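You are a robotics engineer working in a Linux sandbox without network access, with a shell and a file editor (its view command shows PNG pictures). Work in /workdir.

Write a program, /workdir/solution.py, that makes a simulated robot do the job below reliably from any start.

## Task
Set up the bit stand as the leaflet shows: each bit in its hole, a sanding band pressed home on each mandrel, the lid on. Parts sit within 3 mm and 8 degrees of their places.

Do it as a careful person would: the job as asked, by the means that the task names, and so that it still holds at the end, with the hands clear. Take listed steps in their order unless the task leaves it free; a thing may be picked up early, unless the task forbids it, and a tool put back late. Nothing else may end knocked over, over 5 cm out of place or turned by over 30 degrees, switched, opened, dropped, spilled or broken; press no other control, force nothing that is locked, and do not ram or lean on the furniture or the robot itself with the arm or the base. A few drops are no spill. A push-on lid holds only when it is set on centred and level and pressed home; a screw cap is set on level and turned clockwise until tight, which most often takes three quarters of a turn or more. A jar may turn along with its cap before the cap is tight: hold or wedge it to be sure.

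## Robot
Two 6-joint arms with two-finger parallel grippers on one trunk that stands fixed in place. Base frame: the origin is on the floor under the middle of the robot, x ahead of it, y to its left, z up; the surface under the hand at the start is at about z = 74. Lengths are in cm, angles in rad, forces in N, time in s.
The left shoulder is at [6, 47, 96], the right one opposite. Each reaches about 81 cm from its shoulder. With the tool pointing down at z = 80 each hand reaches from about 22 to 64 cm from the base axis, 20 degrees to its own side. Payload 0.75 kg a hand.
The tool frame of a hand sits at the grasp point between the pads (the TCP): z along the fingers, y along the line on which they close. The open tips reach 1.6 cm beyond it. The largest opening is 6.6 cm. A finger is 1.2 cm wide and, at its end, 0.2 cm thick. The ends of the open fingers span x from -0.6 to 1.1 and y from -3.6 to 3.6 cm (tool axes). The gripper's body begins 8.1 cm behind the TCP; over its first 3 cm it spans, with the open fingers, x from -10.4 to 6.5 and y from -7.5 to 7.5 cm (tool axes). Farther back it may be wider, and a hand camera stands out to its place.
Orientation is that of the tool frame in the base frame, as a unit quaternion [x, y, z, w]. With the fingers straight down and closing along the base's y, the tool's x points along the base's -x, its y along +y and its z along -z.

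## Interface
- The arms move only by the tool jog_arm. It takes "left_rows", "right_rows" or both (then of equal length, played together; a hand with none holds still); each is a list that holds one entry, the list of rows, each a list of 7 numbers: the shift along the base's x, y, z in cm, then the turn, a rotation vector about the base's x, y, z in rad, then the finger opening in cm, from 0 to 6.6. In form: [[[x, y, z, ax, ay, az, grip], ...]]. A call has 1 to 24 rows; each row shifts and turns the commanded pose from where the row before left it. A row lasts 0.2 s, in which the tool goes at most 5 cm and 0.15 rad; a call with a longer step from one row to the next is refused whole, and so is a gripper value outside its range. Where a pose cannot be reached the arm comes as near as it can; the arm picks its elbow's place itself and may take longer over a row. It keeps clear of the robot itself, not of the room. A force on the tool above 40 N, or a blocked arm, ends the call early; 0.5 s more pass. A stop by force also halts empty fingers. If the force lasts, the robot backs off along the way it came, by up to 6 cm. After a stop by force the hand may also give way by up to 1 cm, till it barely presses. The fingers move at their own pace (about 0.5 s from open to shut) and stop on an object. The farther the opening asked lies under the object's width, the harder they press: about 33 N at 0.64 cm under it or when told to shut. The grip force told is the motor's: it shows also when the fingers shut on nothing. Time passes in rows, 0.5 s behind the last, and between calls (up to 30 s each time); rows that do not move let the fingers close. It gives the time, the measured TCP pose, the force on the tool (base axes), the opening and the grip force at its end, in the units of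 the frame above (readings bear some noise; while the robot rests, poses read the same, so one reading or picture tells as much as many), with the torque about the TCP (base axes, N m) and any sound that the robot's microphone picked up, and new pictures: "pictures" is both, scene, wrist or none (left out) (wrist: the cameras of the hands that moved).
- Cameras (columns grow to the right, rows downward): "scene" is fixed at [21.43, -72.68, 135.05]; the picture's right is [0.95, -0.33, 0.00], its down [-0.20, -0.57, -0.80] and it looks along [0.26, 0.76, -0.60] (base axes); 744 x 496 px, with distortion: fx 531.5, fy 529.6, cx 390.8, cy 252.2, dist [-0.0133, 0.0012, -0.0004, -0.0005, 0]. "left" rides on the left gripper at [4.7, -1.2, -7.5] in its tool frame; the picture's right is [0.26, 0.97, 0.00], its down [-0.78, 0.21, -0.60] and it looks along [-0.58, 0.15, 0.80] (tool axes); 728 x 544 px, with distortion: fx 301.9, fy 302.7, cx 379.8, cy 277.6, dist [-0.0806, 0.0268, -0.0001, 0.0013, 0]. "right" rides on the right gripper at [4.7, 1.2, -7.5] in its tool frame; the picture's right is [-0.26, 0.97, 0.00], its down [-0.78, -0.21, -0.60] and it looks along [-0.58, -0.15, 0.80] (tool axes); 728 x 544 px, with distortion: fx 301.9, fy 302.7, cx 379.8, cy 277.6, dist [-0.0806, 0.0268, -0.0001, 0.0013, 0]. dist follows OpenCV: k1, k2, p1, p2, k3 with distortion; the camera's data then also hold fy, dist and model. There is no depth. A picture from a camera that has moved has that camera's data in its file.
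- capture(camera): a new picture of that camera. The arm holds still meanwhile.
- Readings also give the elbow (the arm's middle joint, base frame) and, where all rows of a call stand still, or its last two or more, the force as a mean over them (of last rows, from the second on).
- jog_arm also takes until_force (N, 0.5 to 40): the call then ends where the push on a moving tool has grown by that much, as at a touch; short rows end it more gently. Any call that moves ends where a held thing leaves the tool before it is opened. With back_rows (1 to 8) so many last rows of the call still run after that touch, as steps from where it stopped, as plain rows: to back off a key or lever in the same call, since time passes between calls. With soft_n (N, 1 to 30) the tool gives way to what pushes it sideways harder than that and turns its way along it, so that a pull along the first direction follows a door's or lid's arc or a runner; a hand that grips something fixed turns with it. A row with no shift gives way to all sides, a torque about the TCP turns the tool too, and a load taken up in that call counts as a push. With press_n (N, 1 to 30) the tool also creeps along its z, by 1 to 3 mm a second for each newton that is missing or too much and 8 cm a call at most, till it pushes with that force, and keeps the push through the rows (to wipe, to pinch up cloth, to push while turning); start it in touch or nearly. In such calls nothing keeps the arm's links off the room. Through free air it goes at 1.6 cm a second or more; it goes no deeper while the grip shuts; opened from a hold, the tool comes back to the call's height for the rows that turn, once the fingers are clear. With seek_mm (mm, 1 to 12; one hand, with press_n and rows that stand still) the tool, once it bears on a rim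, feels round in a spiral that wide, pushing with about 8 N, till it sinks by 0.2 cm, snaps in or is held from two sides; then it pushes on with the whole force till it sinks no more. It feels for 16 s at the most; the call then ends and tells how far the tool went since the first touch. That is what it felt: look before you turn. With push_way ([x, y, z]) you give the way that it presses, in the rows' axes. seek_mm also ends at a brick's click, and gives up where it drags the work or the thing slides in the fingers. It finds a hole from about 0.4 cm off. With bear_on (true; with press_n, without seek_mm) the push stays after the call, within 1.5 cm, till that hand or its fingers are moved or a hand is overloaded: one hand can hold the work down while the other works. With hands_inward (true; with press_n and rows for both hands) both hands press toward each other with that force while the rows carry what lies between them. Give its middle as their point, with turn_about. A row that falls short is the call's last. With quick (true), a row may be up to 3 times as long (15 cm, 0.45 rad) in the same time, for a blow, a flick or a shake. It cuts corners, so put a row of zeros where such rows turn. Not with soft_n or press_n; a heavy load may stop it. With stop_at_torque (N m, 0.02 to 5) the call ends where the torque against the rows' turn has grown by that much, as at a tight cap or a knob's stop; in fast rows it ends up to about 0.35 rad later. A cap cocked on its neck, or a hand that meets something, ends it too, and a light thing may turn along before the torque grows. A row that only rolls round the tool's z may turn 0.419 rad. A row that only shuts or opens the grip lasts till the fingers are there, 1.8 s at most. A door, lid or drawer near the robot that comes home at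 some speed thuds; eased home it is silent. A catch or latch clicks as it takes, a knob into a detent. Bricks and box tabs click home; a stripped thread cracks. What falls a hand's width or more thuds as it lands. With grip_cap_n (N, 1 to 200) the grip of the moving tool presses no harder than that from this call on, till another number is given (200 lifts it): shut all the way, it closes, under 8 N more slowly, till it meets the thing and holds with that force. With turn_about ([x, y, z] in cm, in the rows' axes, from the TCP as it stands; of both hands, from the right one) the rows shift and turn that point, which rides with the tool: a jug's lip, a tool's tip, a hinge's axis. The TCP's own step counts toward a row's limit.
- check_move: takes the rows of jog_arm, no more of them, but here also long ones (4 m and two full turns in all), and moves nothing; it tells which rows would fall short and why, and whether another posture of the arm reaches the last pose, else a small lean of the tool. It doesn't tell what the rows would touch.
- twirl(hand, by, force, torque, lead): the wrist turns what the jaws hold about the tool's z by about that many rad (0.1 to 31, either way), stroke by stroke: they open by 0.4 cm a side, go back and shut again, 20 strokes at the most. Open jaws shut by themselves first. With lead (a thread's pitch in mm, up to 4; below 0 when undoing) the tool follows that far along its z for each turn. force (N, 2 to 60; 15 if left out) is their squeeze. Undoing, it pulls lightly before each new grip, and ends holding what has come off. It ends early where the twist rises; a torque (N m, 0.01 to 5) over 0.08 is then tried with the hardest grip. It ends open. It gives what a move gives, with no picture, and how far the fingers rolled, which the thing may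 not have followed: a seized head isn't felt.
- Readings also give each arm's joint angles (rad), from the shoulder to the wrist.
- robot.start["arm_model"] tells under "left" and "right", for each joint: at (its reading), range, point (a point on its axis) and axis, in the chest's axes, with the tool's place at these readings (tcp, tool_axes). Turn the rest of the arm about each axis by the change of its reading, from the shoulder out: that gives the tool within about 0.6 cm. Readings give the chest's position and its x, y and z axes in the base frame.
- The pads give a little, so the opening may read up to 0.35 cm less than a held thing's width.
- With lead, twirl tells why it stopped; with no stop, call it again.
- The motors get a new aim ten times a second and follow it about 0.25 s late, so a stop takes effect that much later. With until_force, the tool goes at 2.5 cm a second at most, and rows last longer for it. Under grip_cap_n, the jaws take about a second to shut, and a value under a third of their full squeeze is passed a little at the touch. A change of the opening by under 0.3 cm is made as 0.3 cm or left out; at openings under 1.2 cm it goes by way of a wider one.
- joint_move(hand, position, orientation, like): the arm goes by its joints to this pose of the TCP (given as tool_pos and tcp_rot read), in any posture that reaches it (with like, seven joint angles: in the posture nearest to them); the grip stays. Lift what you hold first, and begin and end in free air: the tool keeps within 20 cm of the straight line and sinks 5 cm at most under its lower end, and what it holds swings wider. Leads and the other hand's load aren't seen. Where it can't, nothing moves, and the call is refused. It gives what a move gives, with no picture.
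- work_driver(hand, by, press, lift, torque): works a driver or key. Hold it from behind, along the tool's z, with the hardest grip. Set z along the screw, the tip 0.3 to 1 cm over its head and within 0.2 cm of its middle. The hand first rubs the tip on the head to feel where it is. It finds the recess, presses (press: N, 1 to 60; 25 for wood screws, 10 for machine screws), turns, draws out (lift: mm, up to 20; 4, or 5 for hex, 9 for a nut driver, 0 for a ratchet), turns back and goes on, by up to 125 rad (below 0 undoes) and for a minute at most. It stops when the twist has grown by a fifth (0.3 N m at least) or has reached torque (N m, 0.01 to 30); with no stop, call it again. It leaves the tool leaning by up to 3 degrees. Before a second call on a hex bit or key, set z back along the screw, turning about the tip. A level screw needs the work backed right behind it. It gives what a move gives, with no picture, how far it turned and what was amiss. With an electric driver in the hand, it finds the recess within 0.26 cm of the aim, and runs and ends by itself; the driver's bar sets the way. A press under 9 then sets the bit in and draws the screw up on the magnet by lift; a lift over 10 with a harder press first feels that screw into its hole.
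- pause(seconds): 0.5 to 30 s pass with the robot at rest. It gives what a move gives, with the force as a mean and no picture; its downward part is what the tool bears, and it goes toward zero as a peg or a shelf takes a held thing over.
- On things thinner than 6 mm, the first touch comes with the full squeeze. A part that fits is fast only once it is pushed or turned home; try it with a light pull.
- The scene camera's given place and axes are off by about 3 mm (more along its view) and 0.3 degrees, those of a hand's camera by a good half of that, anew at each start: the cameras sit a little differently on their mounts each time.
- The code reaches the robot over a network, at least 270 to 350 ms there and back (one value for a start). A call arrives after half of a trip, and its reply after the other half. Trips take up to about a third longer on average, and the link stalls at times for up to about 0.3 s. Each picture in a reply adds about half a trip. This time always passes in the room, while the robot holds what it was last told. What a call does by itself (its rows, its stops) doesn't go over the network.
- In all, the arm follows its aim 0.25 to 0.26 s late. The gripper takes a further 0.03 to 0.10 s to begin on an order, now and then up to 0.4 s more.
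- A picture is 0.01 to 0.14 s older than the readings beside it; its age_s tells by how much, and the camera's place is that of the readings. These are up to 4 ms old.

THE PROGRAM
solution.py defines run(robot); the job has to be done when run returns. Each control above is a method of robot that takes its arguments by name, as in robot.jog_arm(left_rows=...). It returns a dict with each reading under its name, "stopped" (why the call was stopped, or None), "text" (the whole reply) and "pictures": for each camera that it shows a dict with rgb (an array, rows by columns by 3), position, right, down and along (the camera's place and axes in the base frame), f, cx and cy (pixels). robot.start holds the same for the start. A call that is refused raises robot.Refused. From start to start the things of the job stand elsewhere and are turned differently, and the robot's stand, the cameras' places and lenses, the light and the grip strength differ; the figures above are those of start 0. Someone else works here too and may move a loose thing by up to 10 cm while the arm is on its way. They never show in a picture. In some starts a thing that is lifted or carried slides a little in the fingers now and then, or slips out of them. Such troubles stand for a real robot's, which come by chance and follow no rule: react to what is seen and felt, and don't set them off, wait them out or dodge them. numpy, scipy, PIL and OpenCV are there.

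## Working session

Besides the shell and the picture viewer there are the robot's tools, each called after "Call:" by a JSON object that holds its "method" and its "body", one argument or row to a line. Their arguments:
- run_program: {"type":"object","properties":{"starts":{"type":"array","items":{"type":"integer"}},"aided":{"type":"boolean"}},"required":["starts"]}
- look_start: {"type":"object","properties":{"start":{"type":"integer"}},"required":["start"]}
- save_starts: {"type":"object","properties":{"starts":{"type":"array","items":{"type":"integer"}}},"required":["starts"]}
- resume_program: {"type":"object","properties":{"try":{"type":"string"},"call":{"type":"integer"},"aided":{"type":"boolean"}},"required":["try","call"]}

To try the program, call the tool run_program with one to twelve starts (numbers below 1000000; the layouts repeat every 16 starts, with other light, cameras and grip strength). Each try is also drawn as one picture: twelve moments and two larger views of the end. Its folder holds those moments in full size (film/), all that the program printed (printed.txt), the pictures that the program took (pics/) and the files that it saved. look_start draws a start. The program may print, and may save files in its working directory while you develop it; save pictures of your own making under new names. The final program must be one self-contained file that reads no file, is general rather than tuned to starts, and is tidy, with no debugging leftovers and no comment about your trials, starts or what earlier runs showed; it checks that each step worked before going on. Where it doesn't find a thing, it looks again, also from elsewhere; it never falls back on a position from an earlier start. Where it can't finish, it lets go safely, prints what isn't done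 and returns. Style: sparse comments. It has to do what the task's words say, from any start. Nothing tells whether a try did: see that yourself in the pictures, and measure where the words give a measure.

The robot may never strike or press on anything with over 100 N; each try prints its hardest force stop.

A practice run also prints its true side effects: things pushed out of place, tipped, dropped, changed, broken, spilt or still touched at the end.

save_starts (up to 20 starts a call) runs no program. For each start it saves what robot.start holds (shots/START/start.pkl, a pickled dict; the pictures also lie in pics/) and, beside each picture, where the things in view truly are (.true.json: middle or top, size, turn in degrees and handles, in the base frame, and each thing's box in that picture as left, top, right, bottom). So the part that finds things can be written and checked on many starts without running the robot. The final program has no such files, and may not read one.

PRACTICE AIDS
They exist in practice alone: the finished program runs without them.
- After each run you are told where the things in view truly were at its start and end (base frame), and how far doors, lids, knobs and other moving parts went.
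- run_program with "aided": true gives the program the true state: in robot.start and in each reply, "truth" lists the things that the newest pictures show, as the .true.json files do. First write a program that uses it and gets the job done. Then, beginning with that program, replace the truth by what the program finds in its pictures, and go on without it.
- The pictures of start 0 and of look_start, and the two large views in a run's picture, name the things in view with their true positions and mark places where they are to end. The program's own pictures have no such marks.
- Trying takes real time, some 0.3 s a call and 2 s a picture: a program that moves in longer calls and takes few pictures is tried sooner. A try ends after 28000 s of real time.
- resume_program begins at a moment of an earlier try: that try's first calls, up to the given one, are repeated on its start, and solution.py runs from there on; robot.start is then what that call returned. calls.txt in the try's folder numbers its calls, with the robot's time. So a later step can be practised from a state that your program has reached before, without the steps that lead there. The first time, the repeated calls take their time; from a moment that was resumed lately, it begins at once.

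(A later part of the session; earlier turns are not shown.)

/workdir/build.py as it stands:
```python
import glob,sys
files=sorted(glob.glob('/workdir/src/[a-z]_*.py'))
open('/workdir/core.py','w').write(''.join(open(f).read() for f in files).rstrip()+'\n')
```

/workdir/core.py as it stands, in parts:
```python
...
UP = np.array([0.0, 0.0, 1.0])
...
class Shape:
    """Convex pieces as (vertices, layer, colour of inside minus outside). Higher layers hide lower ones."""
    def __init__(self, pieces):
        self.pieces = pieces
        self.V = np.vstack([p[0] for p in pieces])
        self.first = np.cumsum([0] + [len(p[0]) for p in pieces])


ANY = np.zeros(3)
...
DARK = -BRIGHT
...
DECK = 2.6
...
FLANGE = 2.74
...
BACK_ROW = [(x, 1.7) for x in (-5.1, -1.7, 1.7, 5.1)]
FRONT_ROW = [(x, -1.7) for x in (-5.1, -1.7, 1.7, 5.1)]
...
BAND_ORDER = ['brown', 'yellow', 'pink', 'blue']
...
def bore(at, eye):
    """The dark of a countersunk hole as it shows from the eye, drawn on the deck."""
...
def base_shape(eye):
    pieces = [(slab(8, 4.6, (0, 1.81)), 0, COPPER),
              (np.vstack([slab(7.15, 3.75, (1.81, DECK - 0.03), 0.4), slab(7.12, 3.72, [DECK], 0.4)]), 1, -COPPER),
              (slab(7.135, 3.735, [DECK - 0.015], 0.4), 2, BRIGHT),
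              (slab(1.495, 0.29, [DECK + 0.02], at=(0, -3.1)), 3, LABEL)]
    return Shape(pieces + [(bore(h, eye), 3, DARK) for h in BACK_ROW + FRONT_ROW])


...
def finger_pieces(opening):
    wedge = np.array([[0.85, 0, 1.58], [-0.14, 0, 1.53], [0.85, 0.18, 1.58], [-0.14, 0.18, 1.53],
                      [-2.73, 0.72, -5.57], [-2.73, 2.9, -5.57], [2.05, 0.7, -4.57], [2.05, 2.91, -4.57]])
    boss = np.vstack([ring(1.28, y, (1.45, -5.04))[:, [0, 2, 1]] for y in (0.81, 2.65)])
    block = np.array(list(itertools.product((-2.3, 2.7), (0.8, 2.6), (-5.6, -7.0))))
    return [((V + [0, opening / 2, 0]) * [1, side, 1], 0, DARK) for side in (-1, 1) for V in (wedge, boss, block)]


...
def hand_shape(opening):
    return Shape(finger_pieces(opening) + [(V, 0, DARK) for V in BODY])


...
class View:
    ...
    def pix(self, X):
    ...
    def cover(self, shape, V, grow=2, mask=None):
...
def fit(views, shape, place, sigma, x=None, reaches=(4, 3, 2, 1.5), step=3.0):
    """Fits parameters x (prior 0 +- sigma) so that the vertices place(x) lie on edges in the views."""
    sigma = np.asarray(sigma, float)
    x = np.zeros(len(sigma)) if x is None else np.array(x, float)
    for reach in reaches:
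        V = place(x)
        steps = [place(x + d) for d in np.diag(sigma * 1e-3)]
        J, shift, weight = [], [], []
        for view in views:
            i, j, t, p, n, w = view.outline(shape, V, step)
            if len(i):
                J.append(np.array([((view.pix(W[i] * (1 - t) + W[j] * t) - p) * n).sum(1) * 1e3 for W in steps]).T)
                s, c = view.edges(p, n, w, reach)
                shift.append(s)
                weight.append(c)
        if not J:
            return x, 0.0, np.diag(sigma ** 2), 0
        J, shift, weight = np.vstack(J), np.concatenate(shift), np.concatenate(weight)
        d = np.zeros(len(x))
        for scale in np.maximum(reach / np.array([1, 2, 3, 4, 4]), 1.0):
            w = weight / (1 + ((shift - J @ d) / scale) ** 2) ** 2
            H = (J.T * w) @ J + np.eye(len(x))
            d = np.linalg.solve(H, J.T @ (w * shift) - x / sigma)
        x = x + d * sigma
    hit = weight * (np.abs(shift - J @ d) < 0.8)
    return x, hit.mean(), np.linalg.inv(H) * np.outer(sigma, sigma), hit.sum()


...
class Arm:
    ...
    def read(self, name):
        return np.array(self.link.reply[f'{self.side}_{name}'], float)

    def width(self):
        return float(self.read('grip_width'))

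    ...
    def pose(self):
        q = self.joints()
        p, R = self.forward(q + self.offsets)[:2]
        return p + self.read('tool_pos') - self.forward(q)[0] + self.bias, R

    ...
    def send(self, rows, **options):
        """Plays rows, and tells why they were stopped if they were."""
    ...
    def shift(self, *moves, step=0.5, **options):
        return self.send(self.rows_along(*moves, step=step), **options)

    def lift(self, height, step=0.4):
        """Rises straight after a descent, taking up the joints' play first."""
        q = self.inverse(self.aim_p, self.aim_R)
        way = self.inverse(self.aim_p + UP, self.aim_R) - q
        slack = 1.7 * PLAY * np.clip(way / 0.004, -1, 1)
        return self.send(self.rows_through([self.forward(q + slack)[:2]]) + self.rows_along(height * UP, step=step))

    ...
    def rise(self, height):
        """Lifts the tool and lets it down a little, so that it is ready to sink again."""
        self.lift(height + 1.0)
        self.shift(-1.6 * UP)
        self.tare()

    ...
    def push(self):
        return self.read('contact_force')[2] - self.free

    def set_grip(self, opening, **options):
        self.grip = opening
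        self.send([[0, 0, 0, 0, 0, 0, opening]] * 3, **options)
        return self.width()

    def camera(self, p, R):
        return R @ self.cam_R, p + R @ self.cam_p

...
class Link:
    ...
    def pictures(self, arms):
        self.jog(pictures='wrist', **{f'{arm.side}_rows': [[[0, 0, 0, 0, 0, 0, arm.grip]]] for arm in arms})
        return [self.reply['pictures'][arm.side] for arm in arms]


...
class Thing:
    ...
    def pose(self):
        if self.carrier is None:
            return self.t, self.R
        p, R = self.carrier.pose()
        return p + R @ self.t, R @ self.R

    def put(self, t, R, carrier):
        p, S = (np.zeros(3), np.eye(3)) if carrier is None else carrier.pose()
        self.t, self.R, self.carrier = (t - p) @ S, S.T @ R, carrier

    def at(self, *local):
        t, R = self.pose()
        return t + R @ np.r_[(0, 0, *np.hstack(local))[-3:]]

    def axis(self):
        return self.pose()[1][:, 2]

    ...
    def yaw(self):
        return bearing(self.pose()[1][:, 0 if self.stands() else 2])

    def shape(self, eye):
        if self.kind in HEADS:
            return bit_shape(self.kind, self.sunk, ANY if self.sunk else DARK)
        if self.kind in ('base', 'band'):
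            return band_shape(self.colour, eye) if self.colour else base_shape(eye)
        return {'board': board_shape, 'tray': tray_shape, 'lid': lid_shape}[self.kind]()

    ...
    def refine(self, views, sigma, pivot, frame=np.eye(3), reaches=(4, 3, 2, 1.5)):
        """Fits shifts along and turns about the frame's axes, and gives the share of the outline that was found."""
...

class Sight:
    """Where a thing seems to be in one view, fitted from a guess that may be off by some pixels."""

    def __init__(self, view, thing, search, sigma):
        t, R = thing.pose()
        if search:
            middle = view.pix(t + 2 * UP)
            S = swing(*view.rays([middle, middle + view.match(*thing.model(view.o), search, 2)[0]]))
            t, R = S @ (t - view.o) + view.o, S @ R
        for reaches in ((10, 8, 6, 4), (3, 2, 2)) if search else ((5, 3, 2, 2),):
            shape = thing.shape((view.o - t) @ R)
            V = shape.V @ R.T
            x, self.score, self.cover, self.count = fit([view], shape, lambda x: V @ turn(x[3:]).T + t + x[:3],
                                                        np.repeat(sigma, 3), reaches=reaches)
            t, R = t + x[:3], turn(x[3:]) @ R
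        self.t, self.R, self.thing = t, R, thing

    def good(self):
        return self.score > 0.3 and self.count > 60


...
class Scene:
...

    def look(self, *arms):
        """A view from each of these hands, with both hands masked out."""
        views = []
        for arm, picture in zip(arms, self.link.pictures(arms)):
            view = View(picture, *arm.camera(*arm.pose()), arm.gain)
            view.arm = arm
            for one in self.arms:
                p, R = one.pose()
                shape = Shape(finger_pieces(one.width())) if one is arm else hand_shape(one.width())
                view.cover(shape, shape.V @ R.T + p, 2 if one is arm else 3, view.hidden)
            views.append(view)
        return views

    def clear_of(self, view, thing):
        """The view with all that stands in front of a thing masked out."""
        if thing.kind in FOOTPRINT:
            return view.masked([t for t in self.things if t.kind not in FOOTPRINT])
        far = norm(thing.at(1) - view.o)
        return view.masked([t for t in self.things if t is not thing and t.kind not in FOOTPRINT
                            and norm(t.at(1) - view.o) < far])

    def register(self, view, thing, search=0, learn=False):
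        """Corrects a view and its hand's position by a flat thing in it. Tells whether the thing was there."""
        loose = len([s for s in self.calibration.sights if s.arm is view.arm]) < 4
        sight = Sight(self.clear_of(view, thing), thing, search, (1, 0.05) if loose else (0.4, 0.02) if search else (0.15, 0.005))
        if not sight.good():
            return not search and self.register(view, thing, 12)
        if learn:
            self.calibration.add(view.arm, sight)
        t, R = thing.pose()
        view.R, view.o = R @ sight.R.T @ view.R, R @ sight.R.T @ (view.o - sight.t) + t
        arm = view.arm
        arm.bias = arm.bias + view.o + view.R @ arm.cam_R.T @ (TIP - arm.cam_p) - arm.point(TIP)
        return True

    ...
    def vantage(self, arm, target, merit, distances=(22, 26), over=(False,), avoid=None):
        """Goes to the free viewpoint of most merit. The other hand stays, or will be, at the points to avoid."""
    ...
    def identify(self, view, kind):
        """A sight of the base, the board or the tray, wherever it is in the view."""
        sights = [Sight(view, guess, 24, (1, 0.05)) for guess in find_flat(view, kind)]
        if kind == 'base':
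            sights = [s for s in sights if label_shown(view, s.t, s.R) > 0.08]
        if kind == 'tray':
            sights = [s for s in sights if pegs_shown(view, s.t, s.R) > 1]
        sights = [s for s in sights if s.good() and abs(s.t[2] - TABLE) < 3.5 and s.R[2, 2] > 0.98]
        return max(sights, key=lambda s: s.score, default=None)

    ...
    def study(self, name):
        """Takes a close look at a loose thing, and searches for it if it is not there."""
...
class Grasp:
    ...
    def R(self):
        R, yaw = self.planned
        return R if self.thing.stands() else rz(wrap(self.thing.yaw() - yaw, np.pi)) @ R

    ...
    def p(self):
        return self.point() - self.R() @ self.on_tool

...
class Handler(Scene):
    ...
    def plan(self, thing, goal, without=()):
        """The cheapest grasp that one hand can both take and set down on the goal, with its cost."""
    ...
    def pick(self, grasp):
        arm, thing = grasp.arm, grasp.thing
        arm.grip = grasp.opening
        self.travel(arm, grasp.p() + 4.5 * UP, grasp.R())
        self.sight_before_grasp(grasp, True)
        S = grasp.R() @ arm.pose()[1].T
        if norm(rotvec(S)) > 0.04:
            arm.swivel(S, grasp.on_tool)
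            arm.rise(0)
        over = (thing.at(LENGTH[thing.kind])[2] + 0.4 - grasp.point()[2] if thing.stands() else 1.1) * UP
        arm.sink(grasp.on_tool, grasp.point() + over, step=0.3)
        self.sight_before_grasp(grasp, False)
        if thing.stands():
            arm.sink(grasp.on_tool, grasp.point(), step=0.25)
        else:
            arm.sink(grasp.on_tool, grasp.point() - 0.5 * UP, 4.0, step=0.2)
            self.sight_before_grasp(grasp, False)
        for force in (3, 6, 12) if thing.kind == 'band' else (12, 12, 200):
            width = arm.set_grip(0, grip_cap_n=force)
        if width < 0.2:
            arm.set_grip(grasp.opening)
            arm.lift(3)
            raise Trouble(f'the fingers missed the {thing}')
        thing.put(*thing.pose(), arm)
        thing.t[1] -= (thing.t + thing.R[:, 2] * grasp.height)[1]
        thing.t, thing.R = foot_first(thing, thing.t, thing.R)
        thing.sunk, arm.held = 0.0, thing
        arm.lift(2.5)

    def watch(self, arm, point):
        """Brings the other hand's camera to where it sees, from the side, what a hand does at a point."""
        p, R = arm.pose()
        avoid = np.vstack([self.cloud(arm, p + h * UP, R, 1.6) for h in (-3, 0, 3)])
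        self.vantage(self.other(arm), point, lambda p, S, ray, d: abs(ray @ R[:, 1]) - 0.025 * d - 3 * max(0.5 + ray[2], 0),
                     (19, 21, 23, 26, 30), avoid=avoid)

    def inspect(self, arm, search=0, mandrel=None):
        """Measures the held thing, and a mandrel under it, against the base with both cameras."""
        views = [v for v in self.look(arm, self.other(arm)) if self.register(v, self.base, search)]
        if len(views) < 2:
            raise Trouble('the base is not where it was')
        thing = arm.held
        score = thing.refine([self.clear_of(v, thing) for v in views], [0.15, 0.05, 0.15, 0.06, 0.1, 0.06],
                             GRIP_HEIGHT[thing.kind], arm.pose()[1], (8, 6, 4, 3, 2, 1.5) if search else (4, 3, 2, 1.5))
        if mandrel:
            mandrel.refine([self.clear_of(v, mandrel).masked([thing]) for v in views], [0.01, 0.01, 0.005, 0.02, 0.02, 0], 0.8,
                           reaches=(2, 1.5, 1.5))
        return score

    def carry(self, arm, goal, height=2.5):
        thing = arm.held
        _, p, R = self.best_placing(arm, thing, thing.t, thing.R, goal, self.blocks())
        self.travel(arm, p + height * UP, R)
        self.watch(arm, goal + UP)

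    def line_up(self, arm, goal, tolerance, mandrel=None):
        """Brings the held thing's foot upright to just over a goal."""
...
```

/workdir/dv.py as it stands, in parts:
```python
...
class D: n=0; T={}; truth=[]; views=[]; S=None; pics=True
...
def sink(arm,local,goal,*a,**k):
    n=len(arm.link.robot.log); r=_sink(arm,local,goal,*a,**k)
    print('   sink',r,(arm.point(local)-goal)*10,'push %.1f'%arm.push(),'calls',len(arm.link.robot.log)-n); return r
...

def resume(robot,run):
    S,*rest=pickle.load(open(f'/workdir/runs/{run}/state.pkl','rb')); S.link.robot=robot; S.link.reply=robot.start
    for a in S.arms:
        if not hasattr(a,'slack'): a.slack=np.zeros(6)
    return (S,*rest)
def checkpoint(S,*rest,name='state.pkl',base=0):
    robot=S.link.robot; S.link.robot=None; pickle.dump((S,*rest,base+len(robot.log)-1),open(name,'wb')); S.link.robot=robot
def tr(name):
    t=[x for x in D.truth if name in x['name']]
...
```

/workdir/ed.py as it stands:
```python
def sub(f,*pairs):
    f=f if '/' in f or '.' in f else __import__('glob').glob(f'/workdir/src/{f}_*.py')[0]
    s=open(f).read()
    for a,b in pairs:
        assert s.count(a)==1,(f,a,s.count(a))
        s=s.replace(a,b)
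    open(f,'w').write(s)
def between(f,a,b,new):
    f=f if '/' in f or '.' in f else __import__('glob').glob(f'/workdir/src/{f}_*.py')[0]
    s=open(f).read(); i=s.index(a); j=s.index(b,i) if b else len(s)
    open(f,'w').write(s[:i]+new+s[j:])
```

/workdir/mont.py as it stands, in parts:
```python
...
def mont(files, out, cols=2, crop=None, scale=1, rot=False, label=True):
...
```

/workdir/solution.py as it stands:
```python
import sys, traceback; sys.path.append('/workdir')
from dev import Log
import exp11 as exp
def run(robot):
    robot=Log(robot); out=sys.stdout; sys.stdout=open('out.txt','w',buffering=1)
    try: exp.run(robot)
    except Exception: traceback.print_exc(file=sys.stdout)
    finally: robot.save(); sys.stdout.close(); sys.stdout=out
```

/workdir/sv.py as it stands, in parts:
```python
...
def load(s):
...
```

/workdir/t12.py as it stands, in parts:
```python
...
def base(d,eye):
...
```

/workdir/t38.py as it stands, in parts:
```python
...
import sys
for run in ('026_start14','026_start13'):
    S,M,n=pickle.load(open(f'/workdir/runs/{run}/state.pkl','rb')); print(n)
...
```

```bash
cd /workdir && python - <<'E'
from ed import *
sub('b',("""        self.first = np.cumsum([0] + [len(p[0]) for p in pieces])
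""","""        self.first = np.cumsum([0] + [len(p[0]) for p in pieces])
        self.sharp = np.ones(len(self.V))
"""),
("""    return Shape(pieces + [(bore(h, eye), 3, DARK) for h in BACK_ROW + FRONT_ROW])
""","""    shape = Shape(pieces + [(bore(h, eye), 3, DARK) for h in BACK_ROW + FRONT_ROW])
    for start in shape.first[:2]:
        shape.sharp[start:start + 20] = 0.05  # shadows blur the lower edges
    return shape
"""))
sub('c',("        J, shift, weight = [], [], []\n","        J, shift, weight, total = [], [], [], 0\n"),
("""                shift.append(s)
                weight.append(c)
""","""                sharp = np.minimum(shape.sharp[i], shape.sharp[j]) if reach < 6 else np.ones(len(i))
                shift.append(s)
                weight.append(c * sharp)
                total += sharp.sum()
"""),
("return x, hit.mean(),","return x, hit.sum() / total,"))
sub('e',("""                                                        np.repeat(sigma, 3), reaches=reaches)""","""                                                        sigma, reaches=reaches)"""),
("""class Sight:""","""LOOSE, ROUGH = [1, 1, 1, 0.05, 0.05, 0.05], [0.4, 0.4, 0.4, 0.02, 0.02, 0.02]
NUDGED, KNOWN = [0.4, 0.4, 0.15, 0.005, 0.005, 0.02], [0.15, 0.15, 0.15, 0.005, 0.005, 0.005]


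class Sight:"""))
between('g',"    def look(self","    def clear_of",'''    def look(self, *arms):
        """A view from each of these hands, with both hands masked out."""
        views = []
        for arm, picture in zip(arms, self.link.pictures(arms)):
            views.append(View(picture, *arm.camera(*arm.pose()), arm.gain))
            views[-1].arm = arm
            self.mask_hands(views[-1], 3)
        return views

    def mask_hands(self, view, margin):
        view.hidden = view.arm.lens.cover(*[(s, s.V) for s in [Shape(finger_pieces(view.arm.width()))]][0])
        other = self.other(view.arm)
        (p, R), shape = other.pose(), hand_shape(other.width())
        view.cover(shape, shape.V @ R.T + p, margin, view.hidden)

''')
sub('g',("""        view.hidden = view.arm.lens.cover(*[(s, s.V) for s in [Shape(finger_pieces(view.arm.width()))]][0])
""","""        fingers = Shape(finger_pieces(view.arm.width()))
        view.hidden = view.arm.lens.cover(fingers, fingers.V)
"""),
("""        loose = len([s for s in self.calibration.sights if s.arm is view.arm]) < 4
        sight = Sight(self.clear_of(view, thing), thing, search, (1, 0.05) if loose else (0.4, 0.02) if search else (0.15, 0.005))
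""","""        count = len([s for s in self.calibration.sights if s.arm is view.arm])
        sigma = LOOSE if count < 4 else ROUGH if count < 8 else NUDGED if search else KNOWN
        sight = Sight(self.clear_of(view, thing), thing, search, sigma)
"""),
("Sight(view, guess, 24, (1, 0.05))","Sight(view, guess, 24, LOOSE)"))
sub('h',("""        thing = arm.held
        score = thing.refine(""","""        thing = arm.held
        for view in views:
            self.mask_hands(view, 1)
        score = thing.refine("""),
("""        self.vantage(self.other(arm), point, lambda p, S, ray, d: abs(ray @ R[:, 1]) - 0.025 * d - 3 * max(0.5 + ray[2], 0),
                     (19, 21, 23, 26, 30), avoid=avoid)
""","""        watcher, holes = self.other(arm), np.array([self.base.at(hole, DECK) for hole in BACK_ROW + FRONT_ROW])

        def merit(p, S, ray, distance):
            shown = (np.abs(watcher.lens.pix((holes - p) @ S) - [364, 130]) < [320, 110]).all(1).mean()
            return abs(ray @ R[:, 1]) + 0.6 * shown - 0.025 * distance - 3 * max(0.5 + ray[2], 0)

        self.vantage(watcher, point, merit, (19, 21, 23, 26, 30), avoid=avoid)
"""))
E
python build.py
cat > exp11.py <<'E'
from dv import *
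D.verbose=True
def run(robot):
    S,M,n=resume(robot,'026_start14')
    for c,m in list(zip(BAND_ORDER,M))[1:4]:
        b=S.study(c); print('studied',b.at(0.65),np.degrees(b.yaw()),tr(c))
        cost,g=S.plan(b,m.at(FLANGE),[m]); arm=g.arm
        S.pick(g); S.look(arm); print('picked',tr(c),b.at(0.65))
        top=lambda: m.at(4.0)
        S.carry(arm,top()); S.inspect(arm,12,m); print(tr(c),b.at(0.65),b.axis())
        S.line_up(arm,top,0.1,m)
        S.inspect(arm,0,m); print('off',b.at(0)-top(),tr(c))
        checkpoint(S,M,base=n,name=f'state_{c}.pkl')
        t0=S.link.reply['time_s']
        arm.send([[0,0,0,0,0,0,0]]*4,press_n=20,seek_mm=3,push_way=[0,0,-1]); print(S.link.reply['text'][:600],S.link.reply['time_s']-t0)
        S.inspect(arm,0); print('off',b.at(0)-top(),tr(c))
        arm.set_grip(1.6); arm.held=None; b.put(m.at(FLANGE),np.eye(3),m); arm.lift(3); S.look(S.left,S.right); print('end',tr(c))
E
```

```text
(no output)
```

Call:
{"method": "resume_program", "body": {
  "try": "026_start14",
  "call": 302,
  "aided": true
}}

```text
start 14: the program ran to its end; ended at 1034 s after 184 calls; force stops 0; side effects: none; picture: runs/029_start14/film.png
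truly, at the start (base frame, cm): bit stand base middle [48.9, 0.5, 75.3], turned 7.0 degrees; ceramic flame bit middle [51.1, 24.6, 77.1], turned -90.0 degrees; carbide barrel bit middle [47.1, 31.9, 77.0], turned -90.0 degrees; silicone polisher bit middle [47.0, 21.1, 77.2], turned -90.0 degrees; nylon brush bit middle [51.0, 28.3, 77.1], turned -90.0 degrees; band mandrel middle [47.1, 28.3, 77.0], turned -90.0 degrees; band mandrel middle [47.1, 24.7, 77.0], turned -90.0 degrees; band mandrel middle [51.1, 31.8, 77.0], turned -90.0 degrees; band mandrel middle [51.1, 21.0, 77.0], turned -90.0 degrees; bit stand lid middle [53.7, -26.8, 77.7], turned -89.0 degrees; brown sanding band middle [48.0, -10.4, 74.4], turned -33.0 degrees; pink sanding band middle [39.7, -14.9, 74.4], turned 84.0 degrees; blue sanding band middle [42.1, -11.9, 74.4], turned -117.0 degrees; bit board middle [49.1, 26.4, 75.2], turned -90.0 degrees; band board middle [50.7, -26.9, 74.6], turned -89.0 degrees
truly, at the end (base frame, cm): bit stand base middle [48.9, 0.5, 75.3], turned 7.0 degrees; ceramic flame bit middle [51.1, 24.8, 77.1], turned -89.0 degrees; carbide barrel bit middle [47.0, 31.9, 77.0], turned -89.0 degrees; silicone polisher bit middle [47.0, 21.2, 77.2], turned -89.0 degrees; nylon brush bit middle [51.0, 28.4, 77.1], turned -89.0 degrees; band mandrel middle [47.0, 2.0, 77.0], turned -114.0 degrees; band mandrel middle [43.7, 1.5, 77.0], turned -113.0 degrees; band mandrel middle [53.8, 2.8, 77.0], turned -87.0 degrees; band mandrel middle [50.4, 2.4, 77.0], turned -101.0 degrees; bit stand lid middle [53.7, -26.8, 77.7], turned -89.0 degrees; brown sanding band middle [48.0, -10.4, 74.4], turned -33.0 degrees; yellow sanding band middle [46.9, 2.0, 78.3], turned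 -175.0 degrees; pink sanding band middle [50.4, 2.4, 78.3], turned -48.0 degrees; blue sanding band middle [43.4, -5.5, 74.4], turned -111.0 degrees; band board middle [50.7, -26.9, 74.6], turned -89.0 degrees; bit board middle [49.0, 26.5, 75.2], turned -89.0 degrees
```

```bash
cd /workdir && cut -c1-330 runs/029_start14/out.txt | sed 's/array//g' | grep -v '^left\|^right\|^chest\|^time'
```

```text
   refine yellow band 0.76 axis [0.25 0.97 0.  ] t [ 48.92 -39.35  74.4 ]  #1
   refine yellow band 0.13 axis [-0.  0.  1.] t [ 48.86 -38.8   74.  ]  #2
studied [ 49.08 -38.72  74.4 ] 75.65731331260712 [([49.9, -38.6, 74.4], 90, -15.0)]
   refine yellow band 0.74 axis [ 0.25  0.97 -0.  ] t [ 49.02 -39.65  74.38]  #3
   refine yellow band 0.30 axis [-0.  0.  1.] t [ 49.   -39.39  73.99]  #4
   refine yellow band 0.76 axis [ 0.25  0.97 -0.  ] t [ 49.04 -39.61  74.33]  #5
   sink True [ 0.96  0.34 -1.02] push -0.2 calls 12
   refine yellow band 0.82 axis [ 0.25  0.97 -0.  ] t [ 49.05 -39.54  74.22]  #6
   sink False [-2.16  0.97  4.57] push 8.2 calls 5
   refine yellow band 0.93 axis [ 0.26  0.97 -0.  ] t [ 49.05 -39.51  74.16]  #7
   grip 0 {'grip_cap_n': 3} 0.78 5.7
   grip 0 {'grip_cap_n': 6} 0.78 5.9
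   grip 0 {'grip_cap_n': 12} 0.76 12.5
picked [([49.5, -38.7, 76.3], 89, -14.0)] [ 48.87 -38.96  76.09]
   reg right base bias [ 0.42 -0.49 -0.27]
   reg left base bias [ 0.05 -2.1  -1.98]
   refine yellow band 0.99 axis [-0.02  0.01  1.  ] t [-0.06  0.01  1.81] ('R', ([ 0.78, -0.01, -0.63]), 'w', 0.76, 'F', ([-1.8, -2.5,  2.4])) #8
   refine mandrel 0.78 axis [-0.01  0.02  1.  ] t [-1.69  1.68  1.  ]  #9
[([47.0, 1.2, 81.6], 2, 173.0)] [46.31  1.06 81.66] [-0.02  0.01  1.  ]
   sink True [-1.17  0.34 -0.77] push 0.2 calls 6
   reg right base bias [ 0.55 -0.38 -0.31]
   reg left base bias [ 0.68 -1.53 -2.19]
   refine yellow band 0.98 axis [-0.02  0.01  1.  ] t [-0.06  0.01  1.81] ('R', ([ 0.78, -0.01, -0.63]), 'w', 0.76, 'F', ([-3.6, -4.1,  3. ])) #10
   refine mandrel 0.77 axis [-0.01  0.03  1.  ] t [-1.69  1.68  1.  ]  #11
   sink True [ 0.08  0.49 -0.14] push -1.8 calls 7
   reg right base bias [ 0.54 -0.42 -0.37]
   reg left base bias [ 0.66 -1.91 -2.2 ]
   refine yellow band 0.99 axis [-0.03  0.    1.  ] t [-0.07  0.01  1.82] ('R', ([ 0.78, -0.01, -0.62]), 'w', 0.76, 'F', ([ 1. , -0.4,  1.6])) #12
   refine mandrel 0.81 axis [-0.01  0.03  1.  ] t [-1.7   1.68  1.  ]  #13
off [-0.03  0.03  0.15] [([46.9, 2.1, 79.8], 2, 174.0)]
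   STOP stopped in row 4 (right hand): it sank and bears again, or is held from two sides; the commanded pose is now the measured one
   SOUND ['heard: snap']
   reg right base bias [ 0.31 -0.45 -0.1 ]
   reg left base bias [ 0.3  -1.61 -1.95]
   refine yellow band 0.21 axis [-0.04 -0.03  1.  ] t [-0.08  0.04  1.86] ('R', ([ 0.79, -0.01, -0.61]), 'w', 0.76, 'F', ([ 0.1, -0.2,  0.7])) #14
off [ 0.21  0.26 -2.44] [([47.1, 2.2, 78.3], 3, -179.0)]
   grip 1.6 {} 1.56 0.2
end [([47.0, 2.0, 78.3], 0, -179.0)]
   refine pink band 0.77 axis [ 0.99 -0.12  0.  ] t [ 38.37 -14.85  74.39]  #15
   refine pink band 0.20 axis [ 0. -0.  1.] t [ 39.06 -15.07  74.  ]  #16
studied [ 39.01 -14.93  74.39] -6.920638784453295 [([39.7, -14.9, 74.4], 90, 84.0)]
   refine pink band 0.60 axis [ 1.   -0.09 -0.  ] t [ 38.15 -14.73  74.41]  #17
   refine pink band 0.30 axis [0. 0. 1.] t [ 38.47 -14.67  74.  ]  #18
   refine pink band 0.71 axis [ 0.99 -0.1   0.  ] t [ 38.17 -14.71  74.48]  #19
   sink True [ 0.42  0.11 -0.75] push -0.8 calls 13
   refine pink band 0.70 axis [ 0.99 -0.11 -0.  ] t [ 38.21 -14.72  74.33]  #20
   sink False [-0.95 -2.44  4.91] push 5.4 calls 4
   refine pink band 0.74 axis [ 0.99 -0.12 -0.  ] t [ 38.41 -14.78  74.27]  #21
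   grip 0 {'grip_cap_n': 3} 0.73 22.1
   grip 0 {'grip_cap_n': 6} 0.73 21.2
   grip 0 {'grip_cap_n': 12} 0.73 21.6
picked [([39.8, -15.0, 76.7], 90, 85.0)] [ 39.06 -14.99  76.56]
   reg right base bias [ 0.14 -0.28 -0.29]
   reg left base bias [-1.44 -3.09 -0.13]
   refine pink band 0.82 axis [-0.04  0.    1.  ] t [-0.04 -0.01  1.96] ('R', ([ 0.69,  0.01, -0.73]), 'w', 0.73, 'F', ([ 0.3, -0.5,  2. ])) #22
   refine mandrel 0.72 axis [-0.02  0.03  1.  ] t [1.71 1.68 1.  ]  #23
[([50.3, 2.7, 82.9], 178, -51.0)] [49.61  2.64 82.89] [-0.04  0.    1.  ]
   sink True [-1.2   0.45 -0.13] push 1.3 calls 11
   reg right base bias [-0.01 -0.42 -0.03]
   reg left base bias [-1.22 -3.18 -0.34]
   refine pink band 0.84 axis [-0.01  0.    1.  ] t [-0.05  0.    1.97] ('R', ([ 0.69,  0.  , -0.72]), 'w', 0.73, 'F', ([-0.4, -1.6,  3.1])) #24
   refine mandrel 0.65 axis [-0.02  0.03  1.  ] t [1.71 1.67 1.  ]  #25
   sink True [-1.39 -1.53  0.27] push 0.6 calls 2
   sink True [-0.77 -0.23 -0.88] push 1.1 calls 9
   reg right base bias [ 0.03 -0.45 -0.22]
   reg left base bias [-1.   -3.11 -0.59]
   refine pink band 0.84 axis [-0.02 -0.    1.  ] t [-0.05  0.01  1.99] ('R', ([ 0.69, -0.01, -0.72]), 'w', 0.73, 'F', ([-0.9, -2.2,  2.7])) #26
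   refine mandrel 0.64 axis [-0.01  0.03  1.  ] t [1.71 1.67 1.  ]  #27
   sink True [ 0.12 -1.73 -0.54] push 0.7 calls 3
   sink True [-0.64 -0.36 -2.84] push -0.5 calls 9
   reg right base bias [ 0.17 -0.53 -0.13]
   reg left base bias [-0.9  -3.23 -0.6 ]
   refine pink band 0.85 axis [-0.04 -0.02  1.  ] t [-0.05  0.01  1.99] ('R', ([ 0.69, -0.  , -0.72]), 'w', 0.73, 'F', ([0.5, 1.1, 1.8])) #28
   refine mandrel 0.67 axis [-0.01  0.02  1.  ] t [1.71 1.68 1.  ]  #29
   sink True [-0.52 -0.86 -2.73] push -0.6 calls 3
   sink True [-0.89 -0.54 -0.12] push 0.8 calls 9
   reg right base bias [ 0.01 -0.58  0.12]
   reg left base bias [-0.82 -3.23 -0.64]
   refine pink band 0.89 axis [-0.01 -0.02  1.  ] t [-0.1   0.01  2.03] ('R', ([ 0.69, -0.  , -0.72]), 'w', 0.73, 'F', ([-1.9, -0.9,  2. ])) #30
   refine mandrel 0.66 axis [0.01 0.01 1.  ] t [1.7  1.69 1.  ]  #31
   sink True [-1.3  -2.24 -0.84] push 1.0 calls 2
   sink True [-0.6  -0.97 -2.02] push 2.2 calls 10
   reg right base bias [ 0.17 -0.33 -0.09]
   reg left base bias [-1.04 -3.13 -0.51]
   refine pink band 0.88 axis [-0.02 -0.03  1.  ] t [-0.09  0.    2.02] ('R', ([ 0.69, -0.  , -0.72]), 'w', 0.73, 'F', ([-0.3, -0.7,  2.6])) #32
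   refine mandrel 0.71 axis [-0.   -0.01  1.  ] t [1.71 1.7  1.  ]  #33
   sink True [-0.39  0.41 -0.53] push 3.1 calls 3
   reg right base bias [ 0.1  -0.39  0.06]
   reg left base bias [-0.9  -3.31 -0.67]
   refine pink band 0.88 axis [-0.02 -0.02  1.  ] t [-0.09  0.02  2.02] ('R', ([ 0.69, -0.01, -0.72]), 'w', 0.73, 'F', ([-0.6, -0.5,  2.1])) #34
   refine mandrel 0.69 axis [-0.   -0.01  1.  ] t [1.71 1.7  1.  ]  #35
off [-0.06  0.03  0.14] [([50.3, 2.4, 79.8], 179, -51.0)]
   reg right base bias [ 0.1  -0.8  -0.11]
   reg left base bias [-0.93 -3.26 -0.51]
   refine pink band 0.67 axis [-0.01 -0.08  1.  ] t [-0.03  0.02  1.86] ('R', ([ 0.7 ,  0.04, -0.71]), 'w', 0.73, 'F', ([-2.5, -3.9, 12.4])) #36
off [ 0.09  0.16 -1.32] [([50.5, 2.5, 78.3], 178, -48.0)]
   grip 1.6 {} 1.61 0.0
end [([50.4, 2.4, 78.3], 180, -48.0)]
   refine blue band 0.87 axis [-0.91  0.41 -0.  ] t [43.24 -5.76 74.39]  #37
   refine blue band 0.06 axis [ 0. -0.  1.] t [42.6 -5.7 74. ]  #38
   refine blue band 0.74 axis [-0.93  0.36  0.  ] t [43.2  -5.78 74.4 ]  #39
   refine blue band 0.13 axis [-0. -0.  1.] t [42.62 -5.69 74.  ]  #40
studied [42.59 -5.55 74.4 ] 159.0026837215584 [([43.4, -5.5, 74.4], 90, -111.0)]
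Traceback (most recent call last):
  File "solution.py", line 6, in run
    try: exp.run(robot)
         ~~~~~~~^^^^^^^
  File "/workdir/exp11.py", line 7, in run
    cost,g=S.plan(b,m.at(FLANGE),[m]); arm=g.arm
                                           ^^^^^
AttributeError: 'NoneType' object has no attribute 'arm'
```

```bash
cd /workdir && python - <<'E'
import pickle
L=pickle.load(open('runs/029_start14/log.pkl','rb'))
for k,(n,kw,r,_) in enumerate(L):
    if 'seek_mm' in kw:
        print(k,L[k-1][2]['right_tool_pos'],L[k-1][2]['time_s']); print('\n'.join(l for l in r['text'].split('\n') if not l.startswith(('left','chest')))); print([x for x in r if not x.startswith(('left','right'))])
E
```

```text
49 [46.85, 0.44, 80.76] 802.2
time_s: 808.5
right_tool_pos: [47.01, 0.51, 77.98]
right_tcp_rot: [0.724, 0.516, 0.371, -0.268]
right_contact_force: [-0.3, -1.5, 1.1]
right_mean force: [-1.92, -2.42, 9.18]
right_ft_torque: [-0.18, -0.03, -0.05]
right_grip_width: 0.76
right_grasp_force: 11.9
right_joint angles: [0.731, 0.873, 0.0, 1.482, 1.789, 0.422, 1.021]
right_elbow: [26.0, -29.09, 110.69]
right joints allow a turn about the tool's z of: [1.92, -4.014]
the right tool went since the first touch: [0.16, 0.14, -1.22]
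heard: snap
stopped in row 4 (right hand): it sank and bears again, or is held from two sides; the commanded pose is now the measured one
['stopped', 'text', 'time_s', 'the right tool went since the first touch', 'chest position', 'chest axes', 'heard', 'stopped in row 4 (right hand)', 'truth', 'pictures']
174 [48.49, 2.13, 80.93] 988.2
time_s: 1007.2
right_tool_pos: [48.66, 2.27, 79.25]
right_tcp_rot: [0.903, 0.162, 0.379, -0.124]
right_contact_force: [-2.4, -2.6, 14.2]
right_mean force: [0.16, -0.57, 9.63]
right_ft_torque: [-0.1, -0.06, -0.15]
right_grip_width: 0.74
right_grasp_force: 20.9
right_joint angles: [0.958, 0.899, 0.0, 1.283, -1.061, 0.386, -1.646]
right_elbow: [21.6, -24.81, 110.0]
right joints allow a turn about the tool's z of: [4.712, -1.396]
the right tool went since the first touch: [0.13, 0.13, -0.2]
['stopped', 'text', 'time_s', 'the right tool went since the first touch', 'chest position', 'chest axes', 'truth', 'pictures']
```

```bash
cd /workdir && python - <<'E'
from ed import *
sub('dv.py',("def resume(robot,run):\n    S,*rest=pickle.load(open(f'/workdir/runs/{run}/state.pkl','rb'))","def resume(robot,run,name='state'):\n    S,*rest=pickle.load(open(f'/workdir/runs/{run}/{name}.pkl','rb'))"))
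import pickle, core
print(pickle.load(open('runs/029_start14/state_pink.pkl','rb'))[-1])
E
sed -n '474,478p' runs/029_start14/calls.txt; head -3 runs/029_start14/calls.txt; wc -l runs/029_start14/calls.txt
cat > exp12.py <<'E'
from dv import *
def run(robot):
    S,M,n=resume(robot,'029_start14','state_pink')
    arm=S.right; b=arm.held; m=M[2]; top=lambda: m.at(4.0)
    arm.set_grip(0,grip_cap_n=200); S.inspect(arm,0,m)
    for k in range(40):
        miss=top()-b.at(0)
        arm.shift(np.r_[np.clip(0.5*miss[:2],-.1,.1),-0.15])
        r=S.link.reply; print(k,(b.at(0)-top())*10,arm.read('contact_force'),r.get('heard'))
        if r.get('heard') or arm.push()>30: break
    S.inspect(arm,0); print('off',b.at(0)-top(),tr('pink'),tr('mandrel'))
    arm.set_grip(1.6); arm.held=None; b.put(m.at(FLANGE),np.eye(3),m); arm.lift(3); S.look(S.left,S.right); print('end',tr('pink'))
E
sed -i 's/exp11/exp12/' solution.py
```

```text
475
474 987.2 s jog_arm
475 988.2 s jog_arm
476 1007.2 s jog_arm
477 1008.2 s jog_arm
478 1010.3 s jog_arm
1 4.4 s jog_arm
2 8.3 s jog_arm
3 9.3 s jog_arm
486 runs/029_start14/calls.txt
```

Call:
{"method": "resume_program", "body": {
  "try": "029_start14",
  "call": 475,
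  "aided": true
}}

```text
start 14: the program ran to its end; ended at 1040 s after 46 calls; force stops 0; side effects: fb mandrel0 is still touched; picture: runs/030_start14/film.png
truly, at the start (base frame, cm): bit stand base middle [48.9, 0.5, 75.3], turned 7.0 degrees; ceramic flame bit middle [51.1, 24.6, 77.1], turned -90.0 degrees; carbide barrel bit middle [47.1, 31.9, 77.0], turned -90.0 degrees; silicone polisher bit middle [47.0, 21.1, 77.2], turned -90.0 degrees; nylon brush bit middle [51.0, 28.3, 77.1], turned -90.0 degrees; band mandrel middle [47.1, 28.3, 77.0], turned -90.0 degrees; band mandrel middle [47.1, 24.7, 77.0], turned -90.0 degrees; band mandrel middle [51.1, 31.8, 77.0], turned -90.0 degrees; band mandrel middle [51.1, 21.0, 77.0], turned -90.0 degrees; bit stand lid middle [53.7, -26.8, 77.7], turned -89.0 degrees; brown sanding band middle [48.0, -10.4, 74.4], turned -33.0 degrees; pink sanding band middle [39.7, -14.9, 74.4], turned 84.0 degrees; blue sanding band middle [42.1, -11.9, 74.4], turned -117.0 degrees; bit board middle [49.1, 26.4, 75.2], turned -90.0 degrees; band board middle [50.7, -26.9, 74.6], turned -89.0 degrees
truly, at the end (base frame, cm): bit stand base middle [48.7, 0.2, 75.3], turned 7.0 degrees; ceramic flame bit middle [51.1, 24.8, 77.1], turned -89.0 degrees; carbide barrel bit middle [47.0, 31.9, 77.0], turned -89.0 degrees; silicone polisher bit middle [47.0, 21.2, 77.2], turned -89.0 degrees; nylon brush bit middle [51.0, 28.4, 77.1], turned -89.0 degrees; band mandrel middle [46.7, 1.6, 77.0], turned -122.0 degrees; band mandrel middle [43.4, 1.2, 77.0], turned -114.0 degrees; band mandrel middle [53.5, 2.6, 77.0], turned -87.0 degrees; band mandrel middle [50.2, 2.1, 77.0], turned -78.0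 degrees; bit stand lid middle [53.7, -26.8, 77.7], turned -89.0 degrees; brown sanding band middle [48.0, -10.4, 74.4], turned -33.0 degrees; yellow sanding band middle [47.0, 2.8, 77.0], turned 165.0 degrees; pink sanding band middle [54.6, -1.3, 77.0], turned -52.0 degrees; blue sanding band middle [43.4, -5.7, 74.4], turned -104.0 degrees; bit board middle [49.0, 26.5, 75.2], turned -89.0 degrees; bit stand leaflet middle [78.1, 2.7, 87.3], turned -104.0 degrees
```

```bash
cd /workdir && cut -c1-330 runs/030_start14/out.txt | sed 's/array//g' | grep -v '^left\|^right\|^chest\|^time'
```

```text
   grip 0 {'grip_cap_n': 200} 0.77 11.5
   refine pink band 0.89 axis [-0.01 -0.03  1.  ] t [0.08 0.01 1.89] ('R', ([ 0.69,  0.  , -0.73]), 'w', 0.77, 'F', ([-1.4, -1.6,  2.4])) #1
   refine mandrel 0.43 axis [ 0.02 -0.02  1.  ] t [1.69 1.71 1.  ]  #2
0 [0.14 4.85 2.06] [1.4 1.8 1.4] None
1 [0.04 5.13 1.86] [0.  0.6 3.3] None
2 [0.17 4.66 1.41] [0.8 1.2 2.4] None
3 [-0.12  4.18  0.13] [1.  2.3 2. ] None
4 [ 1.49  3.2  -0.33] [2.2 4.2 4.1] None
5 [ 1.52  3.47 -0.38] [1.9 3.4 4.4] None
6 [ 1.36  3.66 -0.51] [2.4 5.9 6.1] None
7 [ 1.34  3.75 -0.2 ] [3.4 5.1 7.5] None
8 [ 1.3   3.58 -0.22] [2.6 5.8 7.8] None
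9 [ 0.68  3.2  -0.09] [2.8 7.3 7. ] None
10 [ 0.04  2.74 -0.29] [5.4 8.5 6.4] None
11 [-0.01  2.6  -0.31] [5.3 8.4 7.5] None
12 [-0.19  2.48 -0.47] [6.3 8.8 7.3] None
13 [-1.16  1.7  -1.62] [4.3 8.1 7.7] None
14 [-2.07  1.14 -3.11] [3.7 5.7 6.9] None
15 [-2.18  1.01 -3.23] [1.5 2.3 8.7] None
16 [-1.98  1.17 -3.42] [0.4 3.2 8.5] None
17 [ -1.96  -1.79 -11.44] [-0.9  1.2  7.9] None
18 [ -1.89  -1.51 -11.56] [-4.4 -3.9 10.2] None
19 [ -0.89  -0.39 -12.26] [-6.  -5.4 12.8] None
20 [ -0.09   0.12 -12.65] [-5.4 -6.3 14.6] None
21 [  0.23   0.33 -12.83] [-6.4 -5.6 15.1] None
22 [  0.48   0.55 -12.86] [-6.1 -4.2 14.9] None
23 [  0.52   0.68 -12.8 ] [-6.  -5.3 16.4] None
24 [  0.95   1.   -13.07] [-5.3 -5.2 15.6] None
25 [  1.44   1.57 -12.93] [-6.1 -3.8 14.5] None
26 [  1.67   1.86 -12.97] [-4.2 -1.3 16.2] None
27 [  1.86   1.96 -13.03] [-2.8  0.6 17.9] None
28 [  1.7    1.77 -12.94] [-1.   1.5 16.9] None
29 [  1.66   1.66 -12.84] [ 0.1  2.8 15.7] None
30 [  1.45   1.09 -12.89] [ 2.4  4.3 14.5] None
31 [  1.58   0.92 -12.93] [-1.3  1.  16.9] None
32 [  1.75   0.95 -12.84] [ 0.7  3.2 17. ] None
33 [  1.74   0.97 -12.87] [ 2.5  4.3 17.7] None
34 [  1.76   0.97 -12.84] [ 1.4  4.7 19.1] None
35 [  1.84   0.96 -12.75] [ 3.3  5.7 18.5] None
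36 [  1.78   0.89 -12.69] [ 1.8  4.6 19.3] None
37 [  1.71   0.91 -12.64] [ 0.9  3.  20.4] None
38 [  1.79   0.98 -12.61] [ 1.2  4.3 20.9] None
39 [  1.78   0.98 -12.63] [ 2.9  5.8 23.3] None
   refine pink band 0.24 axis [-0.08 -0.08  0.99] t [0.02 0.   1.86] ('R', ([ 0.69, -0.03, -0.72]), 'w', 0.55, 'F', ([ 3.2,  5.3, 21.8])) #3
off [ 0.11  0.01 -1.22] [([54.9, -1.1, 77.0], 90, -52.0)] [([47.0, 2.0, 77.0], 2, -121.0), ([43.7, 1.5, 77.0], 2, -113.0), ([53.7, 2.9, 77.0], 3, -87.0), ([50.5, 2.4, 77.1], 4, -111.0)]
   grip 1.6 {} 1.58 1.1
end [([54.6, -1.3, 77.0], 90, -52.0)]
```

```bash
cd /workdir && python - <<'E'
from ed import *
sub('h',("""        for force in (3, 6, 12) if thing.kind == 'band' else (12, 12, 200):
""","""        for force in (12, 12, 200):
"""))
E
python build.py
cat > exp11.py <<'E'
from dv import *
def run(robot):
    run='026_start13' if abs(robot.start['time_s']-722)>20 else '026_start14'
    S,M,n=resume(robot,run)
    for c,m in list(zip(BAND_ORDER,M)):
        b=S.study(c); print('=====',c,'studied',b.at(0.65),np.degrees(b.yaw()),tr(c))
        cost,g=S.plan(b,m.at(FLANGE),[m])
        if g is None: continue
        arm=g.arm
        S.pick(g); S.look(arm); print('picked',tr(c),b.at(0.65))
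        top=lambda: m.at(4.0)
        S.carry(arm,top()); S.inspect(arm,12,m); print(tr(c),b.at(0.65),b.axis())
        for k in range(6):
            S.line_up(arm,top,0.08,m)
            if arm.sink(b.t,top()-0.5*UP,4.0): break
            arm.rise(1.2)
        S.inspect(arm,0); print('off',b.at(0)-top(),tr(c))
        arm.sink(b.t,top()-1.15*UP,6.0)
        for f in (8,12,16,20,25,30):
            arm.send([[0,0,0,0,0,0,0]]*8,press_n=f,soft_n=2,push_way=[0,0,-1]); r=S.link.reply
            print('press',f,(b.at(0)-top())*10,arm.read('contact_force'),r.get(arm.side+'_mean force'),r.get('heard'),r['stopped'],r['time_s'])
            if r.get('heard'): break
        S.inspect(arm,0); print('off',b.at(0)-top(),tr(c))
        arm.set_grip(1.6); arm.held=None; b.put(m.at(FLANGE),np.eye(3),m); arm.lift(3); S.look(S.left,S.right); print('end',tr(c),tr('base'))
E
sed -i 's/exp12/exp11/' solution.py; tail -1 runs/026_start13/calls.txt
```

```text
283 669.9 s jog_arm
```

Call:
{"method": "resume_program", "body": {
  "try": "026_start13",
  "call": 283,
  "aided": true
}}

```text
start 13: the program ran to its end; ended at 687 s after 5 calls; force stops 0; side effects: none; picture: runs/031_start13/film.png
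truly, at the start (base frame, cm): bit stand base middle [48.9, 5.2, 75.3], turned 37.0 degrees; ceramic flame bit middle [54.2, 25.0, 77.1], turned -86.0 degrees; silicone polisher bit middle [50.4, 21.1, 77.2], turned -86.0 degrees; nylon brush bit middle [53.8, 28.6, 77.1], turned -86.0 degrees; band mandrel middle [49.9, 28.3, 77.0], turned -86.0 degrees; band mandrel middle [50.2, 24.7, 77.0], turned -86.0 degrees; band mandrel middle [53.6, 32.2, 77.0], turned -86.0 degrees; band mandrel middle [54.5, 21.4, 77.0], turned -86.0 degrees; bit stand lid middle [55.2, -33.1, 77.7], turned 103.0 degrees; brown sanding band middle [50.2, -7.3, 74.4], turned 3.0 degrees; yellow sanding band middle [33.1, -17.6, 74.4], turned 8.0 degrees; pink sanding band middle [60.4, -8.5, 74.4], turned 17.0 degrees; blue sanding band middle [36.5, -36.0, 74.4], turned -180.0 degrees; bit board middle [52.0, 26.6, 75.2], turned -86.0 degrees; band board middle [52.7, -27.9, 74.6], turned -94.0 degrees
truly, at the end (base frame, cm): bit stand base middle [48.9, 5.2, 75.3], turned 37.0 degrees; ceramic flame bit middle [54.1, 24.9, 77.1], turned -86.0 degrees; carbide barrel bit middle [49.6, 31.8, 77.0], turned -86.0 degrees; silicone polisher bit middle [50.4, 21.0, 77.1], turned -86.0 degrees; nylon brush bit middle [53.8, 28.5, 77.1], turned -86.0 degrees; band mandrel middle [46.6, 5.5, 77.0], turned -118.0 degrees; band mandrel middle [43.8, 3.5, 77.0], turned -108.0 degrees; band mandrel middle [51.9, 9.7, 77.0], turned -107.0 degrees; band mandrel middle [49.2, 7.7, 77.0], turned -99.0 degrees; bit stand lid middle [55.2, -33.1, 77.7], turned 103.0 degrees; yellow sanding band middle [33.1, -17.6, 74.4], turned 8.0 degrees; pink sanding band middle [60.4, -8.5, 74.4], turned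 17.0 degrees; band board middle [52.7, -27.9, 74.6], turned -94.0 degrees; bit stand leaflet middle [75.1, 4.3, 87.3], turned -84.0 degrees; bit board middle [52.0, 26.5, 75.2], turned -86.0 degrees
```

```bash
cd /workdir && cut -c1-230 runs/031_start13/out.txt | sed 's/array//g' | grep -v 'refine'
```

```text
===== brown studied [50.28 -7.25 74.39] 92.77016255447374 [([50.2, -7.3, 74.4], 90, 3.0)]
Traceback (most recent call last):
  File "solution.py", line 6, in run
    try: exp.run(robot)
         ~~~~~~~^^^^^^^
  File "/workdir/exp11.py", line 10, in run
    S.pick(g); S.look(arm); print('picked',tr(c),b.at(0.65))
    ~~~~~~^^^
  File "/workdir/core.py", line 1274, in pick
    self.sight_before_grasp(grasp, True)
    ~~~~~~~~~~~~~~~~~~~~~~~^^^^^^^^^^^^^
  File "/workdir/core.py", line 1264, in sight_before_grasp
    raise Trouble(f'the {thing} is not where it was')
core.Trouble: the brown band is not where it was
```

```bash
cd /workdir && cut -c1-230 runs/031_start13/out.txt | head; ls runs/031_start13/pics | tail; python -c "
from mont import *
import glob
f=sorted(glob.glob('runs/031_start13/pics/*right.png'))[-2:]
mont(f,'v/a.jpg',2,rot=True)"
```

```text
   refine brown band 0.75 axis [-0.05  1.   -0.  ] t [50.32 -7.9  74.39]  #1
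   refine brown band 0.20 axis [-0.  0.  1.] t [50.15 -7.31 74.  ]  #2
===== brown studied [50.28 -7.25 74.39] 92.77016255447374 [([50.2, -7.3, 74.4], 90, 3.0)]
Traceback (most recent call last):
  File "solution.py", line 6, in run
    try: exp.run(robot)
         ~~~~~~~^^^^^^^
  File "/workdir/exp11.py", line 10, in run
    S.pick(g); S.look(arm); print('picked',tr(c),b.at(0.65))
    ~~~~~~^^^
331_right.json
331_right.png
334_right.json
334_right.png
```

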